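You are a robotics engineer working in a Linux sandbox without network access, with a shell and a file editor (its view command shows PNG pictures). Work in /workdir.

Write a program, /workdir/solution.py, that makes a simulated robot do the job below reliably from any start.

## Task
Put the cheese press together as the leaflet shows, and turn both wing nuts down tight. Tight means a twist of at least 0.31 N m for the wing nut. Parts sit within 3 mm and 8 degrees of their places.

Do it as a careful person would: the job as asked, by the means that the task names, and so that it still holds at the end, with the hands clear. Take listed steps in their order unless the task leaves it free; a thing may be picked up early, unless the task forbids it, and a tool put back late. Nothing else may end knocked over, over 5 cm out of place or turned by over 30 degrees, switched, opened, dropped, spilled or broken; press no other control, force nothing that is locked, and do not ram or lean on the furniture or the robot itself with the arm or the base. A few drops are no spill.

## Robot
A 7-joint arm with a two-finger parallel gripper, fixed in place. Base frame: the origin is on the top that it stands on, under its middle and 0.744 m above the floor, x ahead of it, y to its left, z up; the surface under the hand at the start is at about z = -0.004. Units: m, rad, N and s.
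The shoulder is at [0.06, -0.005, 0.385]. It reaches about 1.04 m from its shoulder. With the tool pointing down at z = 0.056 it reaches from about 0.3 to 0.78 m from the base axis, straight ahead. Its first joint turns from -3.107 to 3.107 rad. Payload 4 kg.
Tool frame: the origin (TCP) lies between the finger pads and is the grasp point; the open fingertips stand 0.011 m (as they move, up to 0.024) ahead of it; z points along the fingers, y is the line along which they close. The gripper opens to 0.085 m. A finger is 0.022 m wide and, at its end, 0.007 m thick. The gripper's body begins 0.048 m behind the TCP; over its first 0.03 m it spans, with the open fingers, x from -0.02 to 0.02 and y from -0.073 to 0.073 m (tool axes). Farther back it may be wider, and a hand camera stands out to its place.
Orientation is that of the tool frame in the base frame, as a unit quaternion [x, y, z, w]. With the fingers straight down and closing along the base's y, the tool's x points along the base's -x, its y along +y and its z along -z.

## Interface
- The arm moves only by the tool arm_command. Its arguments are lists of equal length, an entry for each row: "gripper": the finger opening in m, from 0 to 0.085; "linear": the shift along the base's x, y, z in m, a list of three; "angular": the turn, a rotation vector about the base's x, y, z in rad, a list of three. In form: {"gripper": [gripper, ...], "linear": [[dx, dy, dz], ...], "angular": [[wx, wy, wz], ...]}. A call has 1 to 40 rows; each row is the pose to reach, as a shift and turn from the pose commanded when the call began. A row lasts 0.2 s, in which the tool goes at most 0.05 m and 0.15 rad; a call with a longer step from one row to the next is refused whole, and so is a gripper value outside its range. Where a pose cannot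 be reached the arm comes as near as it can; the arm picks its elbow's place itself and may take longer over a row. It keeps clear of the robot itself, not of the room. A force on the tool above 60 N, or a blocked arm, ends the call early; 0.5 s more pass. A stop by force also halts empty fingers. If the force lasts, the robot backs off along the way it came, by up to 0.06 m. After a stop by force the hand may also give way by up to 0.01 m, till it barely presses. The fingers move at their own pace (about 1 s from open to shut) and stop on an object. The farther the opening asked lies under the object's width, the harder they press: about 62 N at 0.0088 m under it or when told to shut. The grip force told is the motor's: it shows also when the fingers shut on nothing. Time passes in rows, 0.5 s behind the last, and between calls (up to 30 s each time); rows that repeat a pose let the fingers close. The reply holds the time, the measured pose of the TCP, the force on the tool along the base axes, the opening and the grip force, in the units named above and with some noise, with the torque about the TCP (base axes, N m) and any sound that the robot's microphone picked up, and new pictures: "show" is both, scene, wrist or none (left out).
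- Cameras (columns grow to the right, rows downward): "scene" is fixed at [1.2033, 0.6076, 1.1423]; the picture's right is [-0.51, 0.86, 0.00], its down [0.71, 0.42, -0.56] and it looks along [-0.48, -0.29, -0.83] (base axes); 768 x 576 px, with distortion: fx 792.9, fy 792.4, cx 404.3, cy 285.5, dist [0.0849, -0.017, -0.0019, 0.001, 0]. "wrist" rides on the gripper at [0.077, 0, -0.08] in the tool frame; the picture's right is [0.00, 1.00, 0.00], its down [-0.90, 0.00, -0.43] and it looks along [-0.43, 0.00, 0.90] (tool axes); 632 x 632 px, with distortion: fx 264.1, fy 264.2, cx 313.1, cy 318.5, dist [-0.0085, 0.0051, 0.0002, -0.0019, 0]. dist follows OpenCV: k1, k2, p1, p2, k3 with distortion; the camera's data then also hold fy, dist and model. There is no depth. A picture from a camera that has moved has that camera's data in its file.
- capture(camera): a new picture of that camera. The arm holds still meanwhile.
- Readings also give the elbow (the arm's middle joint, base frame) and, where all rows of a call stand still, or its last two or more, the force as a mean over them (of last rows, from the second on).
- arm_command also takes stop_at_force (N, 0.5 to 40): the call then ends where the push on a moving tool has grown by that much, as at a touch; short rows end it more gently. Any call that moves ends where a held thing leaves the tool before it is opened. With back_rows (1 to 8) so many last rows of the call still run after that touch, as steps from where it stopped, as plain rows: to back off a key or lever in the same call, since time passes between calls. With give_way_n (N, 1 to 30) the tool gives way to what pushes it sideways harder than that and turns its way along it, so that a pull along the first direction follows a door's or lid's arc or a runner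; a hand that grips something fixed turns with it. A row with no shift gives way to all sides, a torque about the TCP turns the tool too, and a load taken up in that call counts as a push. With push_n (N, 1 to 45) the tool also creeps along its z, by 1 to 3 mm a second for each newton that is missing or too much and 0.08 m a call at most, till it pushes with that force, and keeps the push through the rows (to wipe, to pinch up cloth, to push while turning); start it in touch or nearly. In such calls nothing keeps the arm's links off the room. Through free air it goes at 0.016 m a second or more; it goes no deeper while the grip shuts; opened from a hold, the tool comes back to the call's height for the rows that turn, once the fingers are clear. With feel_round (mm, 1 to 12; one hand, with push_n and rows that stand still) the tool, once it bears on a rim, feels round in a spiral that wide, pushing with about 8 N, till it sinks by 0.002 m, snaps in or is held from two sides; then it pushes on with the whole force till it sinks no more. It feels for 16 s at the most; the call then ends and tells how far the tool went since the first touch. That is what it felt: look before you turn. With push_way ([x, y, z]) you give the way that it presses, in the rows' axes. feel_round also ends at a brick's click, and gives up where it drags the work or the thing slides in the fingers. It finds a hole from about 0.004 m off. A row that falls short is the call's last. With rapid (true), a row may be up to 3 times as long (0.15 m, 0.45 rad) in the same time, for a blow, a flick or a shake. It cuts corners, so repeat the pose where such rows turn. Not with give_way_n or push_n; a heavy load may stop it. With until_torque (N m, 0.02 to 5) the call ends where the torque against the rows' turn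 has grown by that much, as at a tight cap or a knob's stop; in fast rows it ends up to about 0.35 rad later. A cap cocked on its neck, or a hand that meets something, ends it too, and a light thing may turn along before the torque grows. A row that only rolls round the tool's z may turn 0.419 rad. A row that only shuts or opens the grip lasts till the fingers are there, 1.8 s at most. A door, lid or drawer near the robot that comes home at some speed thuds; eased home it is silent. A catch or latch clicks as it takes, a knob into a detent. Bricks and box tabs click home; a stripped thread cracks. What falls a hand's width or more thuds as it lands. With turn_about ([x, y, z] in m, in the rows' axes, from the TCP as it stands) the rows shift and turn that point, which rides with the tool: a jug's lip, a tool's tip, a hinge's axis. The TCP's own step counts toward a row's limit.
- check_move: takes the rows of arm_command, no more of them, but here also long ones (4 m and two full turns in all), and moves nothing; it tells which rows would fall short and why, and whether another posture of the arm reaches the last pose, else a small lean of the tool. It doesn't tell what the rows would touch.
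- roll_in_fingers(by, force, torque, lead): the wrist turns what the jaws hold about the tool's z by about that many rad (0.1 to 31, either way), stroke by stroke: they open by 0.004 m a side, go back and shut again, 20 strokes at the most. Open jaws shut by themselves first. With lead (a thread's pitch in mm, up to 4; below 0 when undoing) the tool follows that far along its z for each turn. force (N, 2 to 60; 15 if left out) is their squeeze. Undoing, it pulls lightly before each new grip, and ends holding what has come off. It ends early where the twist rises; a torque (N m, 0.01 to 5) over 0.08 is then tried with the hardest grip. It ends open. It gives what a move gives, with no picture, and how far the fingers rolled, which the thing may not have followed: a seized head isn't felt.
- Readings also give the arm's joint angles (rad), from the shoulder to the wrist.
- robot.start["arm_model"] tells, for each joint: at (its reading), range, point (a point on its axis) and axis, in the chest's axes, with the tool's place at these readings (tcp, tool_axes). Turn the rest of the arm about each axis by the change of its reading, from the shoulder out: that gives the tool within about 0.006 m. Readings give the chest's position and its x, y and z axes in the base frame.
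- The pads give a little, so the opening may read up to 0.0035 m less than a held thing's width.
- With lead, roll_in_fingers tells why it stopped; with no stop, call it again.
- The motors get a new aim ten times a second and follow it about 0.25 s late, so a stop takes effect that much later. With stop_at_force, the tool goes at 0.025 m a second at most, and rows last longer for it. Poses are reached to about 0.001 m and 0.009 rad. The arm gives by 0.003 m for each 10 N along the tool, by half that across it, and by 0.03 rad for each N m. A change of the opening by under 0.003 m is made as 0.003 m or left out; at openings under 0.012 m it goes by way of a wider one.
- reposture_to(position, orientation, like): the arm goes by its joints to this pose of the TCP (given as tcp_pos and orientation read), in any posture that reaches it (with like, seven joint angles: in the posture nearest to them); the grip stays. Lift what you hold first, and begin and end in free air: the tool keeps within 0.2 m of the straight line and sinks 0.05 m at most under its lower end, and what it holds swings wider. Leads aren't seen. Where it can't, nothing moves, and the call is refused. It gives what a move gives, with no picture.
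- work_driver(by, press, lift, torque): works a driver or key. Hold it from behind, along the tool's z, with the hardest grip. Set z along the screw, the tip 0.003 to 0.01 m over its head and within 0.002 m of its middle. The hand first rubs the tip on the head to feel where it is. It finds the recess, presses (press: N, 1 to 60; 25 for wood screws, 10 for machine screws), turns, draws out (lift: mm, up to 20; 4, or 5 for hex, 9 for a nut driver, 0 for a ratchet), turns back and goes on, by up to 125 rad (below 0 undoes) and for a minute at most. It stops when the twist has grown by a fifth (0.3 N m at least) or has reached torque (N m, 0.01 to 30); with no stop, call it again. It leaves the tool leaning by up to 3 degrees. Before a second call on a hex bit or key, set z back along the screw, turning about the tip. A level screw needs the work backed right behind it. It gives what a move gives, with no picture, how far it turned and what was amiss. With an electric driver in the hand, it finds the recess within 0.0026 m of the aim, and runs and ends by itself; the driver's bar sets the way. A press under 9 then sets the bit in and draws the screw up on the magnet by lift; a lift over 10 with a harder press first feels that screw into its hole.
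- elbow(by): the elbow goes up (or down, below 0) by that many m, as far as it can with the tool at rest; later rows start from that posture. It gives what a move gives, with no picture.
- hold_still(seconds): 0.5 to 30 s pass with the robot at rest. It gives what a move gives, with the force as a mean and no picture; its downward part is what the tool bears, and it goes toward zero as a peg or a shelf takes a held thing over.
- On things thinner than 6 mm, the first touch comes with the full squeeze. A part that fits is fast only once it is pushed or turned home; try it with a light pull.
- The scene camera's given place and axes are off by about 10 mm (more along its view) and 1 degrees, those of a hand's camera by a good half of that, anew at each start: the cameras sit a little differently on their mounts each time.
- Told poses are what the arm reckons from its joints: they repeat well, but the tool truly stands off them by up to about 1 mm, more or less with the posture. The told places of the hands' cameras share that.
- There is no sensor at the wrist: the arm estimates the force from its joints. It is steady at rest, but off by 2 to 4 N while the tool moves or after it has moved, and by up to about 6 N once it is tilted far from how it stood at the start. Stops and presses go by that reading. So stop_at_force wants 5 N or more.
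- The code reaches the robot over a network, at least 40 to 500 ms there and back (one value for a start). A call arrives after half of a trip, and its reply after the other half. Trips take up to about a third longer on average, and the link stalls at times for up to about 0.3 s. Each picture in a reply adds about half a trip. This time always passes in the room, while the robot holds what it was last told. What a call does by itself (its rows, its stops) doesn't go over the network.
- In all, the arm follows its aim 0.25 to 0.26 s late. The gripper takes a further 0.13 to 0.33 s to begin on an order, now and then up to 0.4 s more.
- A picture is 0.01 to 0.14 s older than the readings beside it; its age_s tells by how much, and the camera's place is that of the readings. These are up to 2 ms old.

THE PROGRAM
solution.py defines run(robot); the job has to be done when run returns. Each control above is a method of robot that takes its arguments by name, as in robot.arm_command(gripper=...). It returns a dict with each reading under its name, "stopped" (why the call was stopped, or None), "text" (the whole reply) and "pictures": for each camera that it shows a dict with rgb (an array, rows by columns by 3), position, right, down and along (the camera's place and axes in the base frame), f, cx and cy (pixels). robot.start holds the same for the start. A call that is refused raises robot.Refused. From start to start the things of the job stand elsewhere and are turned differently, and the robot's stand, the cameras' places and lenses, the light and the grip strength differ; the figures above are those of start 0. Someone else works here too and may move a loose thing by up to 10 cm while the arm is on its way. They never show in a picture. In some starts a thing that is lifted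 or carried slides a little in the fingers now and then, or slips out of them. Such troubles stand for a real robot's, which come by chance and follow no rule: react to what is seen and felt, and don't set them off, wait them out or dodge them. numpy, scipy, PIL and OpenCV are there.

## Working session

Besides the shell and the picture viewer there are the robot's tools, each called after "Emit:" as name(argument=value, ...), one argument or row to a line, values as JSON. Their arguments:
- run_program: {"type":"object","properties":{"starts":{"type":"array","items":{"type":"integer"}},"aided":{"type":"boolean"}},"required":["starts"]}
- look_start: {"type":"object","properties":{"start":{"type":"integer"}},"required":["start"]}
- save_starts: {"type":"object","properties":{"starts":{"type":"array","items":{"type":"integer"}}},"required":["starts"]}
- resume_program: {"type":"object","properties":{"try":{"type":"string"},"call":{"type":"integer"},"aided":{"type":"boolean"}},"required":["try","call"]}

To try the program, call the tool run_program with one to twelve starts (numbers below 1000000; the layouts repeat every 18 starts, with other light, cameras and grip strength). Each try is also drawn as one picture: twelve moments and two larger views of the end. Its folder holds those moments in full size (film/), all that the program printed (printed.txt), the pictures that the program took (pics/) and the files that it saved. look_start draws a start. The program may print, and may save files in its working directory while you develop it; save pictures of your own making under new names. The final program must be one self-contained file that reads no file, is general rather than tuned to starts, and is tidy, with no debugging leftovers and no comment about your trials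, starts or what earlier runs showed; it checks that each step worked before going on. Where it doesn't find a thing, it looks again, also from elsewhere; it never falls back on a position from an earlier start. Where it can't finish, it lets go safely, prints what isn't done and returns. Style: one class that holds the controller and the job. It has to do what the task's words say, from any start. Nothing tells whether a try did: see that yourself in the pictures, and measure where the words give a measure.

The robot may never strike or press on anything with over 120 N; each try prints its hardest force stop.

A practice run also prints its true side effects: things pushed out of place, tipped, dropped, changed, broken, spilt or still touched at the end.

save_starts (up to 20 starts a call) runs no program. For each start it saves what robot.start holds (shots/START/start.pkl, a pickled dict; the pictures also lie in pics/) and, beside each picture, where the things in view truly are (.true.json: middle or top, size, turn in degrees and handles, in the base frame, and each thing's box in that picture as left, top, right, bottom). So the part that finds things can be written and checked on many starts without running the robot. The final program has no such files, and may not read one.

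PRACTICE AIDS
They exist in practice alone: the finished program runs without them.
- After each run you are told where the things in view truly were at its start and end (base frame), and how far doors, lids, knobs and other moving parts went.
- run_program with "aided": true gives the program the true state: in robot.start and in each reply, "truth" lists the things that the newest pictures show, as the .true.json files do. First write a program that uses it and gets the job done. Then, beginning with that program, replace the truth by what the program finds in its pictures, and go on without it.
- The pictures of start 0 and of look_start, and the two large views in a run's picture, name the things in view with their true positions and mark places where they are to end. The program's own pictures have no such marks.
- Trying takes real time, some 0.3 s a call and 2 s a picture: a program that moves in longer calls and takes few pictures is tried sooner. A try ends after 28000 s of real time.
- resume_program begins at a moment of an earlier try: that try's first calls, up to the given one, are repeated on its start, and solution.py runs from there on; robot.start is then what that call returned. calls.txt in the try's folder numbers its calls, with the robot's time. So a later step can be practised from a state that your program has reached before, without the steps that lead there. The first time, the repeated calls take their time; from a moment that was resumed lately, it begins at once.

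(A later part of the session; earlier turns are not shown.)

```bash
cd /workdir && ls && wc -l src/*.py && cat src/50_press.py
```

```text
__pycache__
build.sh
cal.py
dev.py
devnuts.py
devopts.py
devtail.py
ed.py
exp1.py
exp2.py
kin.py
lay.py
lib.py
mont.py
o1.txt
o2.txt
p1.py
p10.py
p2.py
p3.py
p4.py
p5.py
p6.py
p7.py
p8.py
p9.py
pics
prof.py
prof2.py
prof3.py
runs
s10.py
s11.py
s12.py
s13.py
s14.py
s15.py
s16.py
s17.py
s18.py
s19.py
s2.py
s20.py
s21.py
s22.py
s23.py
s24.py
s25.py
s26.py
s27.py
s28.py
s29.py
s3.py
s30.py
s31.py
s32.py
s33.py
s34.py
s35.py
s36.py
s37.py
s38.py
s4.py
s5.py
s6.py
s7.py
s8.py
s9.py
shots
show.sh
solution.py
src
start0
survey_exp.py
t1.py
t2.py
t3.py
t4.py
t5.py
t6.py
t7.py
tw.sh
v
   65 src/10_geom.py
  153 src/20_shapes.py
  306 src/30_vision.py
  195 src/40_space.py
   96 src/45_find.py
  151 src/47_grips.py
  876 src/50_press.py
 1842 total


# ---------------------------------------------------------------------------------------------
# The job
# ---------------------------------------------------------------------------------------------

STEPS = [('pan', 0), ('mould', 0), ('follower', 0), ('pusher', 0), ('pressure bar', 0),
         ('spring', 1), ('spring', -1), ('top bar', 0), ('collar', 1), ('collar', -1), ('nut', 1), ('nut', -1)]
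LARGE = [name for name, side in STEPS if not side]
HOME = np.array([0.53, 0.1, 0.33])
WORK_AREA = (np.array([0.5, 0.1, 0.0]), 0.55)
LEAD = 0.0015 / (2 * np.pi)     # how far a nut sinks for each rad
PRESS = 0.003                   # how far the hand aims below a nut that it turns
TIGHT = 0.31                    # N m
TOUCH = 7                       # N
ROWS = 40                       # in one call
PATIENCE = 8                    # setbacks in one step before the job is given up
FEELING_ROUND = round_about(0.0013, 6) + round_about(0.0026, 10) + round_about(0.004, 14)


def started_nut(side, angle):
    """A nut that has been turned onto its rod by that angle; depth is how far it is under the rod's top."""
    return Record(side=side, depth=0.001 + angle * LEAD, bears=False)


class CheesePress:
    """Finds the parts with the hand camera and fits them in the leaflet's order.
    A step that goes wrong raises RuntimeError and is tried again from a fresh look."""

    def __init__(self, robot):
        self.robot = robot
        self.opening = WIDE_OPEN
        self.mount = np.zeros(6)
        self.scenery = robot_foot()
        self.stand = self.table = self.leaflet = self.free_area = None
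        self.loose, self.fitted, self.nuts, self.stand_views, self.decoys = [], [], {}, [], []
        self.setbacks, self.random = 0, np.random.default_rng(0)
        self.held = self.hold = None
        self.note(robot.start)

    # ----- the arm -----

    def note(self, reply, goal=None):
        """Takes in the readings.  Rows count from the commanded pose, the goal; where a call
        doesn't leave that known, the measured pose stands in for it."""
        self.p, self.R = np.array(reply['tcp_pos']), Rotation.from_quat(reply['orientation']).as_matrix()
        self.width, self.joints, self.elbow = reply['width'], reply['joint angles'], reply['elbow']
        self.twist = reply['torque'][2]
        self.goal, self.arrivals = (goal, self.arrivals) if goal else ((self.p, self.R), 0)
        if self.held and not self.is_gripping(self.hold):
            name, self.held = self.held.name, None
            raise RuntimeError(f'the {name} slipped out of the fingers')

    def follow(self, poses, **options):
        """Runs the tool through the poses; tells whether it got to the last without a stop."""
        for first in range(0, len(poses), ROWS):
            rows, (p, axes) = poses[first:first + ROWS], self.goal
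            reply = self.robot.arm_command(gripper=[float(self.opening)] * len(rows),
                                           linear=[(row[0] - p).tolist() for row in rows],
                                           angular=[rotvec(row[1] @ axes.T).tolist() for row in rows], **options)
            stopped = reply['stopped'] or any(key.startswith('out of reach') for key in reply)
            self.note(reply, None if stopped else rows[-1])
            if stopped:
                return False
        return True

    def is_gripping(self, hold):
        return max(hold.width - 0.0042, hold.shut + 0.0012) < self.width < hold.width + 0.005

    def fly(self, poses):
        """Through free air, and to rest.  What is left over there corrects the goal."""
        if not self.follow(poses):
            raise RuntimeError("the hand didn't get to its place")
        p, axes = self.goal
        if norm(self.p - p) > 0.001:
            self.follow([self.goal] * 2)
        self.arrivals += 1
        share = 1 / min(self.arrivals, 3)
        self.goal = p + share * (self.p - p), rot(share * rotvec(self.R @ axes.T)) @ axes

    def move(self, p, axes=None, step=0.025):
        self.fly(line_between(self.goal, (p, self.goal[1] if axes is None else axes), step))

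    def settle(self, p, axes):
        for _ in range(3):
            self.move(p, axes)
            if norm(self.p - p) < 0.0007:
                break

    def feel(self, p, axes, step=0.003, force=TOUCH):
        """A slow straight move that ends at a touch; tells whether there was one."""
        return not self.follow(line_between(self.goal, (p, axes), step), stop_at_force=force)

    def set_fingers(self, opening):
        self.opening = opening
        self.follow([self.goal] * 2)

    def rise_to(self, z):
        if z > self.p[2]:
            self.move(within_reach(at_height(self.goal[0], z), self.R))

    def swing_to(self, p, axes):
        self.fly(swing_between(self.goal, (p, axes), self.joints[6]) + [(p, axes)])

    def travel(self, p, axes):
        """Up, round the base and down: above any loose part, wherever it is, and clear of all else."""
        if self.is_twisted():
            self.rise_to(self.rod_top())
        if self.is_twisted():
            self.go_home()
        spheres, bodies = self.spheres(self.width if self.held else WIDE_OPEN, self.held, self.hold), self.bodies()
        hang = max((spheres[:, 3] - spheres[:, :3] @ a[2]).max() for a in (self.R, axes))
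        tallest = max([KINDS[part.name].height for part in self.loose] + [0]) * self.stand.scale * MM
        leaning = max(self.R[2, 2], axes[2, 2])
        lowest = max(self.table + tallest + hang + 0.01, SHOULDER[2] - 0.03 + HAND * leaning)
        for z in np.arange(lowest, 0.46, 0.02):
            up, over = ((within_reach(at_height(q, max(z, q[2])), a), a) for q, a in (self.goal, (p, axes)))
            swing = [up] + swing_between(up, over, self.joints[6])
            if clearance(*map(np.array, zip(*swing)), spheres, bodies, self.table).min() > 0.022:
                break
        way = line_between(self.goal, up) + swing + [over]
        if leaning > -np.cos(0.4):
            self.fly(way)
            self.raise_elbow()
            way = []
        self.fly(way + line_between(over, (p, axes), 0.03))

    def is_twisted(self):
        """Whether the wrist is straight or bent back, from where rows may turn it right round."""
        return self.joints[5] < 0.3 or abs(self.joints[4]) > 1.9

    def raise_elbow(self):
        """Leaning the hand swings the elbow down and aside, where it could meet things."""
        lack = elbow_of(wrist_of(self.p, self.R))[2] - self.elbow[2]
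        if lack > 0.02:
            self.note(self.robot.elbow(by=float(lack)))

    def go_home(self):
        """To the high pose from which the work is seen, with the elbow up and the wrist untwisted."""
        self.follow(line_between(self.goal, (within_reach(at_height(self.p, HOME[2] + 0.04), self.R), self.R)))
        out = float(bearing(HOME - SHOULDER))
        try:
            self.note(self.robot.reposture_to(position=HOME.tolist(), like=[out, 0.5, 0, 1.45, 0, 1.2, 0],
                                              orientation=Rotation.from_matrix(pointing_down(out)).as_quat().tolist()))
        except self.robot.Refused:
            self.swing_to(HOME, pointing_down(out))

    # ----- what is where -----

    def seat_of(self, name, side):
        k = self.stand.scale * MM
        return make_part(name, self.stand.p + self.stand.R @ [side * ROD_SPAN * k, 0, KINDS[name].seat * k],
                         self.stand.R, self.stand.scale)

    def rod_top(self):
        return self.table + ROD_TOP * self.stand.scale * MM

    def fitted_bodies(self):
        return [body for step in self.fitted for body in solids_of(self.seat_of(*step))]

    def bodies(self, but=None, floor=-np.inf):
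        """The solids that stand above a floor, but for those of one part."""
        plate, *rods = solids_of(self.stand)
        loose = [body for part in self.loose if part is not but for body in solids_of(part)]
        return self.scenery + [plate] * bool(floor < top_of(plate)) + rods + self.fitted_bodies() + loose

    def floors(self):
        """What parts may lie on besides the table: the stand's plate and the bottom of the loose pan."""
        k = self.stand.scale * MM
        return solids_of(self.stand)[:1] + [solid(pan.p, pan.R, radius=45 * k, z=(0, PAN_FLOOR * k))
                                            for pan in self.named('pan')]

    def floor_of(self, part):
        floors = self.floors()[:1 if part.name == 'pan' else None]
        return max([top_of(body) for body in floors if distance(body, at_height(middle_of(part), body.p[2] + MM)) < 0]
                   + [self.table])

    def look(self):
        picture = self.robot.capture(camera='wrist')['pictures']['wrist']
        view = make_view(picture, (self.p, self.R), self.width, self.mount)
        view.screens = [body for step in self.fitted if step[0] != 'nut' for body in solids_of(self.seat_of(*step))]
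        self.hide_leaflet(view)
        return view

    def hide_leaflet(self, view):
        """Its drawings must not be taken for parts."""
        if self.leaflet:
            face = top_face(self.leaflet)
            hide(view, face[face[:, 2] > self.table + 0.025])

    def look_round(self, turn=0.0):
        """Pictures of the whole work area; turn shifts their places round the base."""
        views = []
        for distance_out, sides in ((0.33, (-0.5, 0.2, 0.9)), (0.62, (0.95, 0.55, 0.15, -0.25))):
            for side in np.add(sides, turn):
                p = at_height(SHOULDER + heading(side) * distance_out, HOME[2])
                self.swing_to(p, pointing_down(side) @ rot(Y * 0.3))
                views.append(self.look())
        return views

    def get_bearings(self):
        """Calibrates the hand camera, then finds the stand, the leaflet and the loose parts."""
        self.go_home()
        views = []
        for roll, tilt in ((2.4, 0 * X), (1.2, Y), (0, X), (0, -Y), (0, -X), (-1.2, Y), (-2.4, 0 * X)):
            self.swing_to(HOME, pointing_down(bearing(HOME - SHOULDER) + roll) @ rot(0.45 * tilt))
            views.append(self.look())
        views += self.look_round()
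        pairs = matched_rays(views)
        self.mount = solve_mount(pairs)
        for view in views:
            remount(view, self.mount)
        self.stand = find_stand(views, *WORK_AREA)
        if self.stand.score < SURE:
            raise RuntimeError('the stand is not in sight')
        self.table = self.stand.p[2]
        self.leaflet = leaflet_solid(triangulated(pairs), self.table)
        self.scenery += [self.leaflet] if self.leaflet else []
        for view in views:
            self.hide_leaflet(view)
        self.update(views, *WORK_AREA, LIKELY)
        footprints = [points_of(part) for part in self.loose + [self.stand] if part.score > SURE]
        self.free_area = cv2.convexHull(np.vstack(footprints + [SHOULDER])[:, :2].astype(np.float32))

    def update(self, views, centre, half, least, focus=None):
        """Brings the loose parts within a square up to date.  One that isn't seen is kept, with no score.
        A small one that is clear from close by counts even if all of its kind are thought to be elsewhere."""
        fine, coarse = (make_map(views, centre, half, step) for step in (0.002, 0.004))
        within = [part for part in self.loose if np.abs(flat(part.p - centre)).max() < half or not part.score]
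        self.loose = [part for part in self.loose if all(part is not other for other in within)]
        for name in KINDS:
            wanted = sum(step[0] == name for step in self.to_do())
            unseen = [part for part in within if part.name == name]
            found = [part for part in (refit(part, views) for part in unseen) if self.has_room(part)]
            is_close_look = wanted and name in (focus, *CLEAR) and half < WORK_AREA[1]
            for tilt, floor in itertools.product(KINDS[name].rests, [self.table, *map(top_of, self.floors())]):
                if is_close_look or len(self.named(name)) + self.count_sure(found) < wanted:
                    chart = coarse if name in LARGE and tilt and not is_close_look else fine
                    found += sightings(resting(name, tilt, floor, self.stand.scale), chart, self.has_room)
            if name == focus and name in LARGE and not self.count_sure(found + self.named(name)):
                found += [part for part in strays(name, coarse, self.table, self.stand.scale) if part.score > SURE]
            for part in sorted(found, key=self.credit, reverse=True):
                is_clear = is_close_look and name in CLEAR and self.credit(part) > CLEAR[name]
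                if (is_clear or part.score > least and len(self.named(name)) < wanted) and self.has_room(part):
                    self.loose.append(part)
                    unseen = sorted(unseen, key=lambda old: norm(old.p - part.p))[1:]
            self.loose += [posed(part, part.p) for part in unseen[:max(0, wanted - len(self.named(name)))]]

    def doubt(self, part):
        """Grows each time that such a part seemed to be there, but a closer look showed none."""
        return 0.06 * sum(decoy.name == part.name and norm(decoy.p - part.p) < 0.03 for decoy in self.decoys)

    def credit(self, part):
        """The part's score, less the doubt, and less where it rests in a way that is rare for its kind."""
        return part.score - self.doubt(part) - 0.15 * (not is_upright(part) and part.name not in ('nut', 'spring'))

    def count_sure(self, parts):
        return count_places([part for part in parts if self.credit(part) > SURE])

    def has_room(self, part):
        """Whether the part could lie there: on a floor, unless it is askew, and not in anything else."""
        if part.askew:
            room = min(distance(body, points_of(part)).min() for body in self.bodies())
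            return is_upright(part) and min(room, part.p[2] - self.table) > -0.005
        floor = self.floor_of(part)
        return abs(bottom_of(part) - floor) < 0.002 and not is_taken(part, self.bodies(floor=floor))

    def named(self, name):
        return [part for part in self.loose if part.name == name]

    def inspect(self, point, least_back=0.12):
        """Pictures of a place from close by and three sides."""
< truncated lines 365-644 >
...e {self.held.name} doesn't go in")

    def insert(self, name, side, turn):
        spec, k = KINDS[name], self.stand.scale * MM
        seat = self.seat_of(name, side)
        p, axes = tool_pose(seat.p, rot(Z * turn) @ seat.R, self.hold)
        self.travel(p + Z * ((ROD_TOP - spec.seat) * k + 0.03), axes)
        p, axes = self.aim(name, side, turn)
        self.settle(at_height(p, self.p[2]), axes)
        if self.feel(p + Z * ((spec.entry - spec.seat) * k + 0.008), axes, step=0.005, force=10):
            raise RuntimeError(f'the {name} met something on its way down')
        p, axes = self.aim(name, side, turn)
        if name == 'nut':
            self.start_nut(side, p, axes)
        else:
            self.lower(p, axes)
        self.let_go()
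        self.rise_over_press()
        if not self.is_seated(name, side, [self.look()]):
            raise RuntimeError(f'the {name} is not seen on its seat')

    def rise_over_press(self):
        self.rise_to(self.rod_top() + 0.06)

    def is_seated(self, name, side, views, least=LIKELY):
        """Whether the part is seen in its place; the bars rock on the pusher, and what they bear with them."""
        self.check_stand(views)
        seat = self.seat_of(name, side)
        if name == 'nut':
            nut = self.nuts.setdefault(side, started_nut(side, 0))
            nut.part = seen = upright_nut(posed(seat, at_height(seat.p, self.rod_top() - nut.depth)), views)
        else:
            freedom = [SHIFT_X, SHIFT_Y] + [TURN_X, TURN_Y, TURN_Z] * is_bar(seat)
            seen = likeliest(fit(posed(seat, seat.p + Z * z), views, freedom) for z in (0.003, 0, -0.003, -0.006))
        return seen.score > least and norm(flat(seen.p - seat.p)) < (0.009 if name == 'spring' else 0.0045)

    # ----- the nuts -----

    def roll(self, angle, lift=0.0, lead=0.0, rows=None, **options):
        """Lifts the hand, then turns it about the vertical; tells whether it got through without a stop."""
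        (p, axes), angles = self.goal, np.linspace(0, angle, rows or int(np.ceil(abs(angle) / 0.24)) + 1)
        return self.follow([(p + Z * (lift + lead * a), rot(Z * a) @ axes) for a in angles], **options)

    def mean_twist(self):
        readings = []
        for _ in range(4):
            self.roll(0)
            readings.append(self.twist)
        return np.mean(readings)

    def start_nut(self, side, p, axes):
        """Sets the held nut on its rod and turns it under a light push, till it withstands a light pull."""
        above, angle = self.p[2], roll_of(p, axes) + np.pi / 2
        for shift in [0] + FEELING_ROUND[:16]:
            self.settle(at_height(p + shift, above), axes)
            self.feel(p + shift - Z * 0.003, axes, step=0.001)
            self.roll(-angle, lift=-0.0012, lead=LEAD)
            z = self.p[2]
            self.roll(0, lift=0.0032)
            if self.p[2] - z < 0.0008:
                self.roll(0, lift=-0.0015)
                self.nuts[side] = started_nut(side, angle)
                return
            self.roll(angle, lift=-0.002, lead=LEAD)
        raise RuntimeError("the nut doesn't take on its thread")

    def straddle(self, nut, hold, roll=0.6):
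        """Brings the open fingers round a started nut, with the wrist near that roll."""
        from_afar = norm(flat(self.p - nut.part.p)) > 0.01
        if from_afar:
            self.rise_over_press()
            self.opening = hold.open
            p, axes = self.stroke_start(nut, hold, roll)
            self.travel(p + Z * 0.04, axes)
        view = self.look()
        if from_afar:
            self.check_stand([view])
            nut.part.p = at_height(self.seat_of('nut', nut.side).p, nut.part.p[2])
        seen = upright_nut(nut.part, [view])
        if seen.score < LIKELY:
            raise RuntimeError('the nut is not seen on its rod')
        nut.part = seen
        p, axes = self.stroke_start(nut, hold, roll)
        self.swing_to(at_height(p, max(p[2], self.p[2])), axes)
        if self.feel(p, axes, step=0.005) and self.p[2] > p[2] + 0.003:
            raise RuntimeError('the fingers met something beside the nut')

    @staticmethod
    def stroke_start(nut, hold, roll=0.6):
        poses = [tool_pose(nut.part.p, rot(Z * (bearing(nut.part.R[:, 0]) + turn)), hold) for turn in (0, np.pi)]
        return min(poses, key=lambda pose: abs(roll_of(*pose) - roll))

    def stroke(self, nut, hold, angle, torque=0.4):
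        """Grips the nut and turns it down, pressing so that the stand stays, till it bears on something."""
        self.close_on(hold, 'nut')
        yaw = bearing(self.R[:, 0])
        is_free = self.roll(-angle, lift=-PRESS, lead=LEAD, rows=ROWS, until_torque=torque)
        turned = wrap(yaw - bearing(self.R[:, 0]) - angle / 2) + angle / 2
        nut.depth += turned * LEAD
        nut.part = posed(nut.part, nut.part.p - Z * turned * LEAD, rot(-Z * turned) @ nut.part.R)
        nut.bears = not (is_free and self.is_gripping(hold))

    def wind(self, torque):
        """Winds the wrist against a nut at its stop; tells whether the reading soon came to that torque."""
        self.roll(0, lift=-3.5 * PRESS)
        for _ in range(18):
            if self.twist > torque and self.mean_twist() > torque:
                return True
            self.roll(-0.008)
        return False

    def gauge(self, nut):
        """Finds how deep the nut stands, by setting the fingertips on its wings."""
        hold, k = turning_holds(self.stand.scale)[0], self.stand.scale * MM
        self.straddle(nut, hold)
        (p, axes), opening = self.goal, 22 * k
        above = KINDS['nut'].height * k + fingertip(opening)
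        self.move(at_height(p, nut.part.p[2] + above + 0.008))
        self.set_fingers(opening)
        self.feel(at_height(p, nut.part.p[2] + above - 0.008), axes, step=0.0015)
        self.roll(0, lift=-PRESS, rows=2)
        if abs(self.p[2] - above - nut.part.p[2]) > 0.005:
            raise RuntimeError("the nut's wings are not felt where they are seen")
        nut.depth = self.rod_top() + above - self.p[2]
        self.move(self.p + Z * 0.005)
        self.set_fingers(hold.open)

    def run_down(self, nut, depth):
        """Turns a started nut down, by half turns at most, till it is that deep or comes to a stop."""
        hold, _ = turning_holds(self.stand.scale)
        self.straddle(nut, hold)
        nut.bears = False
        while nut.depth < depth - 0.0001 and not nut.bears:
            p, axes = self.stroke_start(nut, hold)
            self.roll(roll_of(p, axes) - roll_of(*self.goal), lift=p[2] - self.goal[0][2])
            self.stroke(nut, hold, min(roll_of(p, axes) + np.pi / 2, (depth - nut.depth) / LEAD))
            self.let_go()

    def slacken(self, nut, depth):
        """Turns the nut back till it is free, and no deeper than that."""
        _, hold = turning_holds(self.stand.scale)
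        for _ in range(max(2, round((nut.depth - depth) / (2 * LEAD)))):
            self.straddle(nut, hold, -1.0)
            self.stroke(nut, hold, -2.0, 1.2)
            self.let_go()

    def tighten(self, nut, depth):
        """Turns the nut down to that depth, or till it bears well over the twist that is asked for.  A stop
        that yields hints at a caught top bar, and counts only once that has been centred again and again."""
        _, hold = turning_holds(self.stand.scale)
        soft_stops = 0
        for _ in range(12):
            if not nut.bears and nut.depth < depth - 0.0001:
                self.run_down(nut, depth)
            if not nut.bears:
                return
            self.straddle(nut, hold)
            idle = self.mean_twist()
            self.stroke(nut, hold, 0.8)
            if not nut.bears:
                self.let_go()
                continue
            is_firm = self.wind(idle + 2 * TIGHT) or self.setbacks > 3
            nut.twist = self.mean_twist()
            self.let_go()
            nut.twist -= self.mean_twist()
            if is_firm and nut.twist > 1.4 * TIGHT:
                return
            soft_stops += not is_firm
            if soft_stops > 1:
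                break
        raise RuntimeError("a nut doesn't come tight")

    def centre_top_bar(self):
        """Off the middle, the bar may be caught where the rods' threads end and their shanks begin."""
        bar = self.seat_of('top bar', 0)
        hold = make_hold(bar, GRIPS[bar.name], bar.p[2] - 0.004, middle_of(bar), pointing_down(bearing(bar.R[:, 0])))
        p, axes = tool_pose(bar.p, rot(Z * self.best_turn(bar, hold)[0]) @ bar.R, hold)
        self.rise_over_press()
        self.opening = hold.open
        self.travel(p + Z * 0.03, axes)
        if self.feel(p, axes) and self.p[2] > p[2] + 0.003:
            raise RuntimeError('the fingers met something beside the top bar')
        self.close_on(hold, bar.name)
        self.follow([self.find_middle(bar, p - Z * 0.002, axes)] * 2)
        self.let_go()

    def tighten_nuts(self):
        """Turns the nuts down in step, so that the bars stay level, till both are found still tight."""
        nuts = [self.nuts[-1], self.nuts[1]]
        clear = self.rod_top() - self.seat_of('nut', 1).p[2] - 0.001
        for nut in nuts:
            self.gauge(nut)
            if nut.bears or nut.depth > clear:
                self.slacken(nut, clear)
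        self.centre_top_bar()
        for half_turns, nut in enumerate(nuts * 5, 1):
            if not nut.bears:
                self.tighten(nut, clear + half_turns * np.pi * LEAD)
        still_tight = 0
        for nut in nuts * 3:
            depth = nut.depth
            self.tighten(nut, depth + 0.002)
            still_tight = still_tight + 1 if clear < nut.depth < depth + 0.6 * LEAD else 0
            if still_tight == 2:
                self.rise_over_press()
                return
        raise RuntimeError("the nuts don't stay tight on their collars")

    # ----- the steps -----

    def fit_part(self, name, side):
        """Takes a part of that name, by way of a free spot if need be, and puts it on its seat."""
        near = self.seat_of(name, side).p
        for shifts in range(6):
            part, views = self.find(name, near)
            hold, turn = self.choose(part, self.seat_of(name, side), shifts)
            if turn is not None:
                self.pick_up(part, hold, views)
                self.insert(name, side, turn)
                return
            near = (self.shift(part, hold, views) if hold else self.drag(part)).p
        raise RuntimeError(f'the {name} cannot be brought into a good grip')

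    def choose(self, part, seat, shifts):
        """The best hold, if any, and, if that one brings the part straight to its seat, its turn there.
        The more often the part has been shifted, the less a further shift is worth."""
        best = (np.inf, None, None)
        for cost, hold in self.ranked_holds(part):
            if cost > best[0]:
                break
            turn, more = None, 0.0 if hold.direct else 1.0 + 2 * shifts
            if hold.direct and is_upright(part):
                turn, more = self.best_turn(seat, hold)
            if cost + more < best[0]:
                best = (cost + more, hold, turn)
        return best[1:]

    def shift(self, part, hold, views):
        """Moves a part to a free spot, and stands it up if the hold allows."""
        tilt = 0 if is_upright(part) else righting_tilt(hold) if hold.direct else tilt_of(part.R)
        self.pick_up(part, hold, views)
        return self.set_down(tilt)

    def empty_pan(self):
        """Takes out whatever lies in the pan."""
        for _ in range(4):
            pan, _ = self.find('pan', self.stand.p)
            inside = [part for part in self.loose if norm(flat(part.p - pan.p)) < 0.05 and part is not pan]
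            if not inside:
                return
            part, views = self.find(inside[0].name, pan.p)
            for _, hold in self.ranked_holds(part)[:1]:
                self.shift(part, hold, views)
        raise RuntimeError('the pan cannot be emptied')

    def to_do(self):
        return [step for step in STEPS if step not in self.fitted]

    def work(self):
        if self.free_area is None:
            self.get_bearings()
        for name, side in self.to_do():
            if name == 'pan':
                self.empty_pan()
            self.fit_part(name, side)
            self.fitted.append((name, side))
            self.setbacks = 0
        self.tighten_nuts()

    def get_clear(self):
        """Draws the hand back and up, and puts aside what it holds."""
        if not self.held:
            self.set_fingers(max(self.opening, self.hold.open) if self.hold else self.opening)
        top = self.rod_top() + 0.03
        if self.held:
            top += self.p[2] - self.in_hand().p[2]
        if self.p[2] < top and self.feel(within_reach(at_height(self.p, top), self.R), self.R, 0.005, 12):
            self.held = None
            raise RuntimeError('the hand is caught')
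        if self.held:
            self.set_down(0 if is_upright(self.in_hand()) else tilt_of(self.held.R))

    def recover(self):
        """Clears the hand and sees afresh how things lie.  The part in work may have been guided to its seat."""
        self.get_clear()
        self.survey()
        for name, side in self.to_do()[:1]:
            middle = middle_of(self.seat_of(name, side))
            if name not in ('pan', 'mould') and self.is_seated(name, side, self.inspect(middle), PLAIN):
                spare = sorted(self.named(name), key=self.credit, reverse=True)[:int(side > 0)]
                self.loose = [part for part in self.loose if part.name != name] + spare
                self.fitted.append((name, side))
                self.setbacks = 0

    def give_up(self):
        """Lets go where nothing falls, and tells what is left."""
        for last_chance in (False, False, True):
            try:
                if self.held and last_chance and self.feel(at_height(self.p, self.table), self.R):
                    self.held = None
                if self.table is not None:
                    self.get_clear()
                break
            except (RuntimeError, self.robot.Refused) as trouble:
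                print(f'While letting go: {trouble}.')
        left = [f'fitting the {name}' for name, _ in self.to_do()] + ['turning the wing nuts down tight']
        print(f"Not done: {', '.join(left)}.")

    def assemble(self):
        while self.setbacks < PATIENCE:
            try:
                if self.setbacks and self.free_area is not None:
                    self.recover()
                self.work()
                print('The press is put together, and both wing nuts are tight.')
                return
            except (RuntimeError, self.robot.Refused) as trouble:
                print(f'Setback: {trouble}.')
                self.setbacks += 1
        self.give_up()


def run(robot):
    CheesePress(robot).assemble()
```

```bash
cd /workdir && cat devnuts.py && cat devtail.py && cat build.sh && cat devopts.py | tail -20
```

```text
def truth(job,tag):
    r=job.robot.capture(camera='wrist'); T=r['truth']
    order=['stand','pusher','pressure bar','spring','top bar','collar','nut']
    def loc(o): return (np.array(o['centre'])-job.stand.p)@job.stand.R*1000
    T=sorted([o for o in T if NAMES[o['name']] in order and o['centre'][2]>0.06],key=lambda o:(order.index(NAMES[o['name']]),loc(o)[0]))
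    def one(o):
        n=NAMES[o['name']]; s=n[:3]+' %.1f'%(1000*(sum(o['foot_top_z'])+o['centre'][2])/3)
        if n in('nut','stand'): s+=' y%d'%o['yaw']
        if n in('top bar','pressure bar'): s+=' (%.1f %.1f)'%tuple(loc(o)[:2])
        return s+(' t%d'%o['tilt'] if o['tilt'] else '')
    print(tag,'|'.join(map(one,T)))
def undo(job,nut,strokes):
    hold,_=turning_holds(job.stand.scale)
    job.straddle(nut,hold,-0.6)
    for _ in range(strokes):
        p,axes=job.stroke_start(nut,hold,-0.6)
        job.roll(roll_of(p,axes)-roll_of(*job.goal),lift=p[2]-job.goal[0][2])
        job.stroke(nut,hold,roll_of(p,axes)-np.pi/2); job.let_go()
    truth(job,'undone %d depth %.2f'%(nut.side,nut.depth*1000))
def down(job,nut,depth=0.02):
    job.run_down(nut,depth); truth(job,'down %d depth %.2f %s'%(nut.side,nut.depth*1000,nut.bears))
def sweep(job,n,step,tag,limit=9):
    y0=bearing(job.R[:,0]); out=[]
    for i in range(n):
        job.roll(step)
        out.append('%.0f:%.2f'%(1000*wrap(bearing(job.R[:,0])-y0),job.twist))
        if abs(job.twist)>limit: break
    print(tag,' '.join(out))
def probe(job,nut,limit=1.0):
    _,hold=turning_holds(job.stand.scale)
    job.straddle(nut,hold); job.close_on(hold,'nut'); job.roll(0,lift=-3*PRESS)
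    sweep(job,25,-0.012,'in',limit); truth(job,'in')
    sweep(job,20,0.012,'out'); truth(job,'out')
    job.let_go()
def hub(job,nut,angle,torque=0.7):
    _,hold=turning_holds(job.stand.scale)
    job.straddle(nut,hold,0.6 if angle>0 else -1.0); job.stroke(nut,hold,angle,torque); job.let_go()
    truth(job,'hub %d depth %.2f %s'%(nut.side,nut.depth*1000,nut.bears))
def rebuild(job,depth=0.00198):
    global find_stand
    st=[o for o in job.robot.capture(camera='scene')['truth'] if NAMES[o['name']]=='stand'][0]
    def find_stand(views,*a):
        g=resting('stand',0,st['foot_top_z'][0],max(st['size'][:2])/0.237)
        g=posed(g,at_height(np.array(st['centre']),g.p[2]),rot(Z*np.radians(st['yaw']%180)))
        return fit(g,views,[SHIFT_X,SHIFT_Y,SHIFT_Z,TURN_Z,GROW],(3,2,2,1.5,1.5,1.5))
    CheesePress.update=lambda *a:None
    job.get_bearings()
    job.fitted=list(STEPS)
    for side in (1,-1):
        job.nuts[side]=started_nut(side,0); job.nuts[side].depth=depth
        job.is_seated('nut',side,job.inspect(middle_of(job.seat_of('nut',side))))
def steps(job,nut,depth):
    nut.bears=False
    while nut.depth<depth-0.0001 and not nut.bears: down(job,nut,min(depth,nut.depth+0.00075))


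# ===== development only =====
import pickle, time, sys, os, traceback, functools
np.set_printoptions(precision=4, suppress=True, linewidth=200)
NAMES={'cheese press stand':'stand','whey pan':'pan','cheese mould':'mould','follower disc':'follower','pusher block':'pusher','pressure bar':'pressure bar','top bar':'top bar','coil spring':'spring','thrust collar':'collar','wing nut':'nut','cheese press leaflet':'leaflet'}
STD=['stopped','text','time','tcp_pos','orientation','contact_force','mean force','torque','width','grip_force','joint angles','elbow',"joints allow a turn about the tool's z of",'chest position','chest axes','truth','pictures','taken']
class Spy:
    def __init__(s, robot):
        s._r=robot; s.start=robot.start; s.Refused=robot.Refused; s.n=0; s.truth=robot.start.get('truth',[]); s.calls=open('dev_calls.txt','w'); s.views=[]; s.t=0
    def __getattr__(s, name):
        f=getattr(s._r, name)
        def g(**k):
            s.n+=1; dropped=False
            if name=='arm_command' and DROP.get('at') and JOB[0].held:
                row=max(0,int((DROP['at']-s.t)/0.2))
                if row<len(k['gripper']):
                    k={a:(b[:row+1]+[b[row]]*2)[:40] for a,b in k.items() if a in ('gripper','linear','angular')}
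                    k['gripper'][max(row-1,0):]=[min(0.085,JOB[0].width+0.012)]*len(k['gripper'][max(row-1,0):]); DROP['at']=None; dropped=True
            try: r=f(**k)
            except s.Refused as e:
                say('REFUSED', name, e); raise
            if dropped: r['stopped']='dev drop'
            if r.get('pictures'): s.truth=r.get('truth',[])
            extra={a:b for a,b in r.items() if a not in STD and not a.startswith(('stopped in','hardest press','stops so far'))}
            opt={a:b for a,b in k.items() if a not in ('gripper','linear','angular')}
            s.t=r.get('time',s.t)
            if 'tcp_pos' in r:
                print(s.n,name,len(k.get('gripper',[])),opt,'t',r['time'],r['tcp_pos'],'F',r.get('mean force',r['contact_force']),'T',r['torque'],'w',r['width'],r['grip_force'],'q',np.round(r['joint angles'],2),'yaw %.0f'%(1000*bearing(Rotation.from_quat(r['orientation']).as_matrix()[:,0])),(r['stopped'] or '')[:70],extra or '',file=s.calls,flush=True)
            if extra and name=='arm_command' and (list(extra)!=['heard'] or True) and not opt.get('push_n'): say('   !',str(extra)[:250])
            if r['stopped'] and 'as much as was asked' not in r['stopped'] and not opt.get('until_torque'): say('   ! STOP',r['stopped'][:200])
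            return r
        return g
SPY=None; STATES={}; DROP={'p':0}; JOB=[]; RNG=np.random.default_rng()
def arm_drop(s,r,*a): DROP['at']=SPY.t+RNG.uniform(0.5,8) if RNG.random()<DROP['p'] else None
LOG=open('log.txt','w')
def say(*a): print('[%d]'%SPY.n,*a,file=LOG,flush=True)
def desc(p): return '%s %s yaw %.0f tilt %.0f sc %.2f'%(p.name,np.round(middle_of(p)*1000,1),np.degrees(bearing(p.R[:,0])),np.degrees(tilt_of(p.R)),p.score)
def vs_truth(p):
    T=[o for o in SPY.truth if NAMES.get(o['name'])==p.name]
    if not T: return ''
    o=min(T,key=lambda o:norm(middle_of(p)-o['centre'])); return '(err %s yaw %d tilt %s)'%(np.round((middle_of(p)-o['centre'])*1000,1),o['yaw'],o['tilt'])
def hook(name, before=None, after=None):
    f=getattr(CheesePress,name)
    @functools.wraps(f)
    def g(self,*a,**k):
        if before: before(self,*a,**k)
        r=f(self,*a,**k)
        if after: after(self,r,*a,**k)
        return r
    setattr(CheesePress,name,g)
def state(s): return {k:v for k,v in vars(s).items() if k not in ('robot','reply','grip_view','stand_views')}
def checkpoint(s,*a,**k):
    STATES[SPY.n]=pickle.dumps(state(s))
def keep(s,v):
    who=[f.name for f in traceback.extract_stack() if f.name not in ('g','keep')][-1]
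    cv2.imwrite('v%04d.png'%SPY.n,v.rgb[:,:,::-1]); checkpoint(s)
    SPY.views.append(dict(n=SPY.n,who=who,K=v.K,told=v.told,tool=v.tool,opening=v.opening,mount=s.mount,truth=SPY.truth,held=s.held,hold=s.hold,stand=s.stand,loose=list(s.loose),fitted=list(s.fitted)))
def hold_desc(h,part):
    a=part.R@h.R; return 'direct %s lean %.0f skew %.0f yaw %.0f p %s'%(h.direct,np.degrees(np.arcsin(a[2,0])),np.degrees(np.arcsin(a[2,1])),np.degrees(bearing(a[:,0])),np.round(h.p*1000,1))
hook('look',after=keep)
hook('get_bearings',after=lambda s,r:say('mount',np.round(s.mount*1000,1),'table %.4f scale %.3f'%(s.table,s.stand.scale),desc(s.stand),'leaflet',len(s.scenery)>2,'scores',[(p.name[:3],round(p.score,2)) for p in s.loose]))
hook('find',after=lambda s,r,*a:say('found',desc(r[0]),vs_truth(r[0])))
hook('survey',after=lambda s,r:say('SURVEY',[(p.name[:3],round(p.score,2)) for p in s.loose]))
hook('pick_up',before=lambda s,part,hold,v:say('  pick',hold_desc(hold,part)),after=lambda s,r,part,hold,v:say('  held w %.1f (%.1f) hold %s q %s'%(s.width*1000,hold.width*1000,np.round(s.hold.p*1000,1),np.round(s.joints,2))))
hook('pick_up',after=arm_drop)
hook('let_go',before=lambda s:DROP.update(at=None))
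hook('best_spot',after=lambda s,spot,*a:(say('  set down',desc(spot)),LAST.__setitem__(1,tool_pose(spot.p,spot.R,s.hold)[0])))
hook('let_go',before=lambda s:LAST[1] is not None and (say('  gap %.1f'%(1000*(s.p[2]-LAST[1][2]))),LAST.__setitem__(1,None)))
hook('best_drag',after=lambda s,r,part:say('  drag',np.round(r[0],3),'lean %.0f'%np.degrees(tilt_of(-r[1])),r[2],np.round(r[3],3)))
hook('aim',after=lambda s,r,*a:say('  aim',np.round(r[0]*1000,1),'stand',np.round(s.stand.p[:2]*1000,1),'%.2f deg sc %.2f'%(np.degrees(bearing(s.stand.R[:,0])),s.stand.score),'q',np.round(s.joints,2)))
hook('lower',after=lambda s,r,p,*a:say('  lowered: off',np.round((s.p-p)*1000,1)))
hook('find_middle',after=lambda s,r,_,p,a:say('  middle at z %.1f'%(s.p[2]*1000),np.round((r[0]-p)[:2]*1000,2),np.round(rotvec(r[1]@a.T)[2]*1000)))
LAST=[None,None]; _likeliest=likeliest
def likeliest(parts): LAST[0]=_likeliest(parts); return LAST[0]
hook('is_seated',after=lambda s,r,n,side,*a:say('  seated',r,'sc %.2f'%LAST[0].score,np.round((LAST[0].p-s.seat_of(n,side).p)*1000,1),vs_truth(s.seat_of(n,side))))
hook('straddle',after=lambda s,r,nut,*h:say('  straddle',desc(nut.part),vs_truth(nut.part)))
hook('stroke',after=lambda s,r,nut,h,*a:(nut.bears or h.width<0.03) and say('  stroke',nut.bears,'depth %.2f'%(nut.depth*1000),'w',s.width,'q',np.round(s.joints,2)))
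hook('tighten',after=lambda s,r,nut,d:say('  nut',nut.side,'at %.2f'%(1000*(nut.depth-s.rod_top()+s.seat_of('nut',1).p[2])),'twist %.2f'%nut.twist if nut.bears else 'free'))
hook('gauge',before=lambda s,nut:say('  counted %.2f'%(nut.depth*1000)),after=lambda s,r,nut:say('  gauged',nut.side,'%.2f centre z %.2f'%(nut.depth*1000,1000*(s.rod_top()-nut.depth)+11.35*s.stand.scale)))
hook('wind',after=lambda s,r,t:say('  wind',r))
hook('tighten_nuts',before=checkpoint)
hook('recover',before=lambda s:(say('RECOVER t',SPY.t),checkpoint(s)))
hook('fit_part',before=lambda s,*a:(say('=====',a,'t',SPY.t),checkpoint(s)))
import builtins
def print(*a,**k):
    builtins.print(*a,**k)
    if 'file' not in k: say('>>>',*a)
RESUME=None
def run(robot):
    global SPY
    SPY=Spy(robot); job=CheesePress(SPY); t=time.time(); JOB.append(job)
    if RESUME:
        vars(job).update(pickle.loads(pickle.load(open('/workdir/runs/%s/states.pkl'%RESUME[0],'rb'))[RESUME[1]])); SPY.n=RESUME[1]
        job.note(robot.start,job.goal); [vars(p).setdefault("bears",False) for p in job.nuts.values()]
    try: main(job)
    except KeyboardInterrupt: checkpoint(job); say('halted')
    finally:
        pickle.dump(SPY.views,open('views.pkl','wb')); pickle.dump(STATES,open('states.pkl','wb')); say('end t',SPY.t,'real %.0f'%(time.time()-t))
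def halt_at(name):
    def f(s,n,side):
        if n==name: raise KeyboardInterrupt
    hook('fit_part',before=f)
def halt_after(n):
    def f(s):
        if s.setbacks>=n: raise KeyboardInterrupt
    hook('recover',before=f)
#!/bin/bash
cd /workdir
if [ "$1" = final ]; then cat src/*.py > solution.py; else cat src/*.py devtail.py devopts.py > solution.py; fi
python3 -m py_compile solution.py && wc -l solution.py
        job.nuts[side]=started_nut(side,0); job.nuts[side].depth=depth
        job.is_seated('nut',side,job.inspect(middle_of(job.seat_of('nut',side))))
def steps(job,nut,depth):
    nut.bears=False
    while nut.depth<depth-0.0001 and not nut.bears: down(job,nut,min(depth,nut.depth+0.00075))
SURE=0.3
def main(job):
    rebuild(job)
    a,b=job.nuts[-1],job.nuts[1]
    truth(job,'start')
    down(job,a,0.0060); down(job,b,0.0060)
    job.look(); print('checkpoint',SPY.n)
    down(job,a,0.00705)
    steps(job,b,0.0105)
    for _ in range(4):
        hub(job,b,0.8,0.4)
        if b.bears: probe(job,b); break
    steps(job,a,0.0105)
    probe(job,a)
    job.rise_over_press()
```

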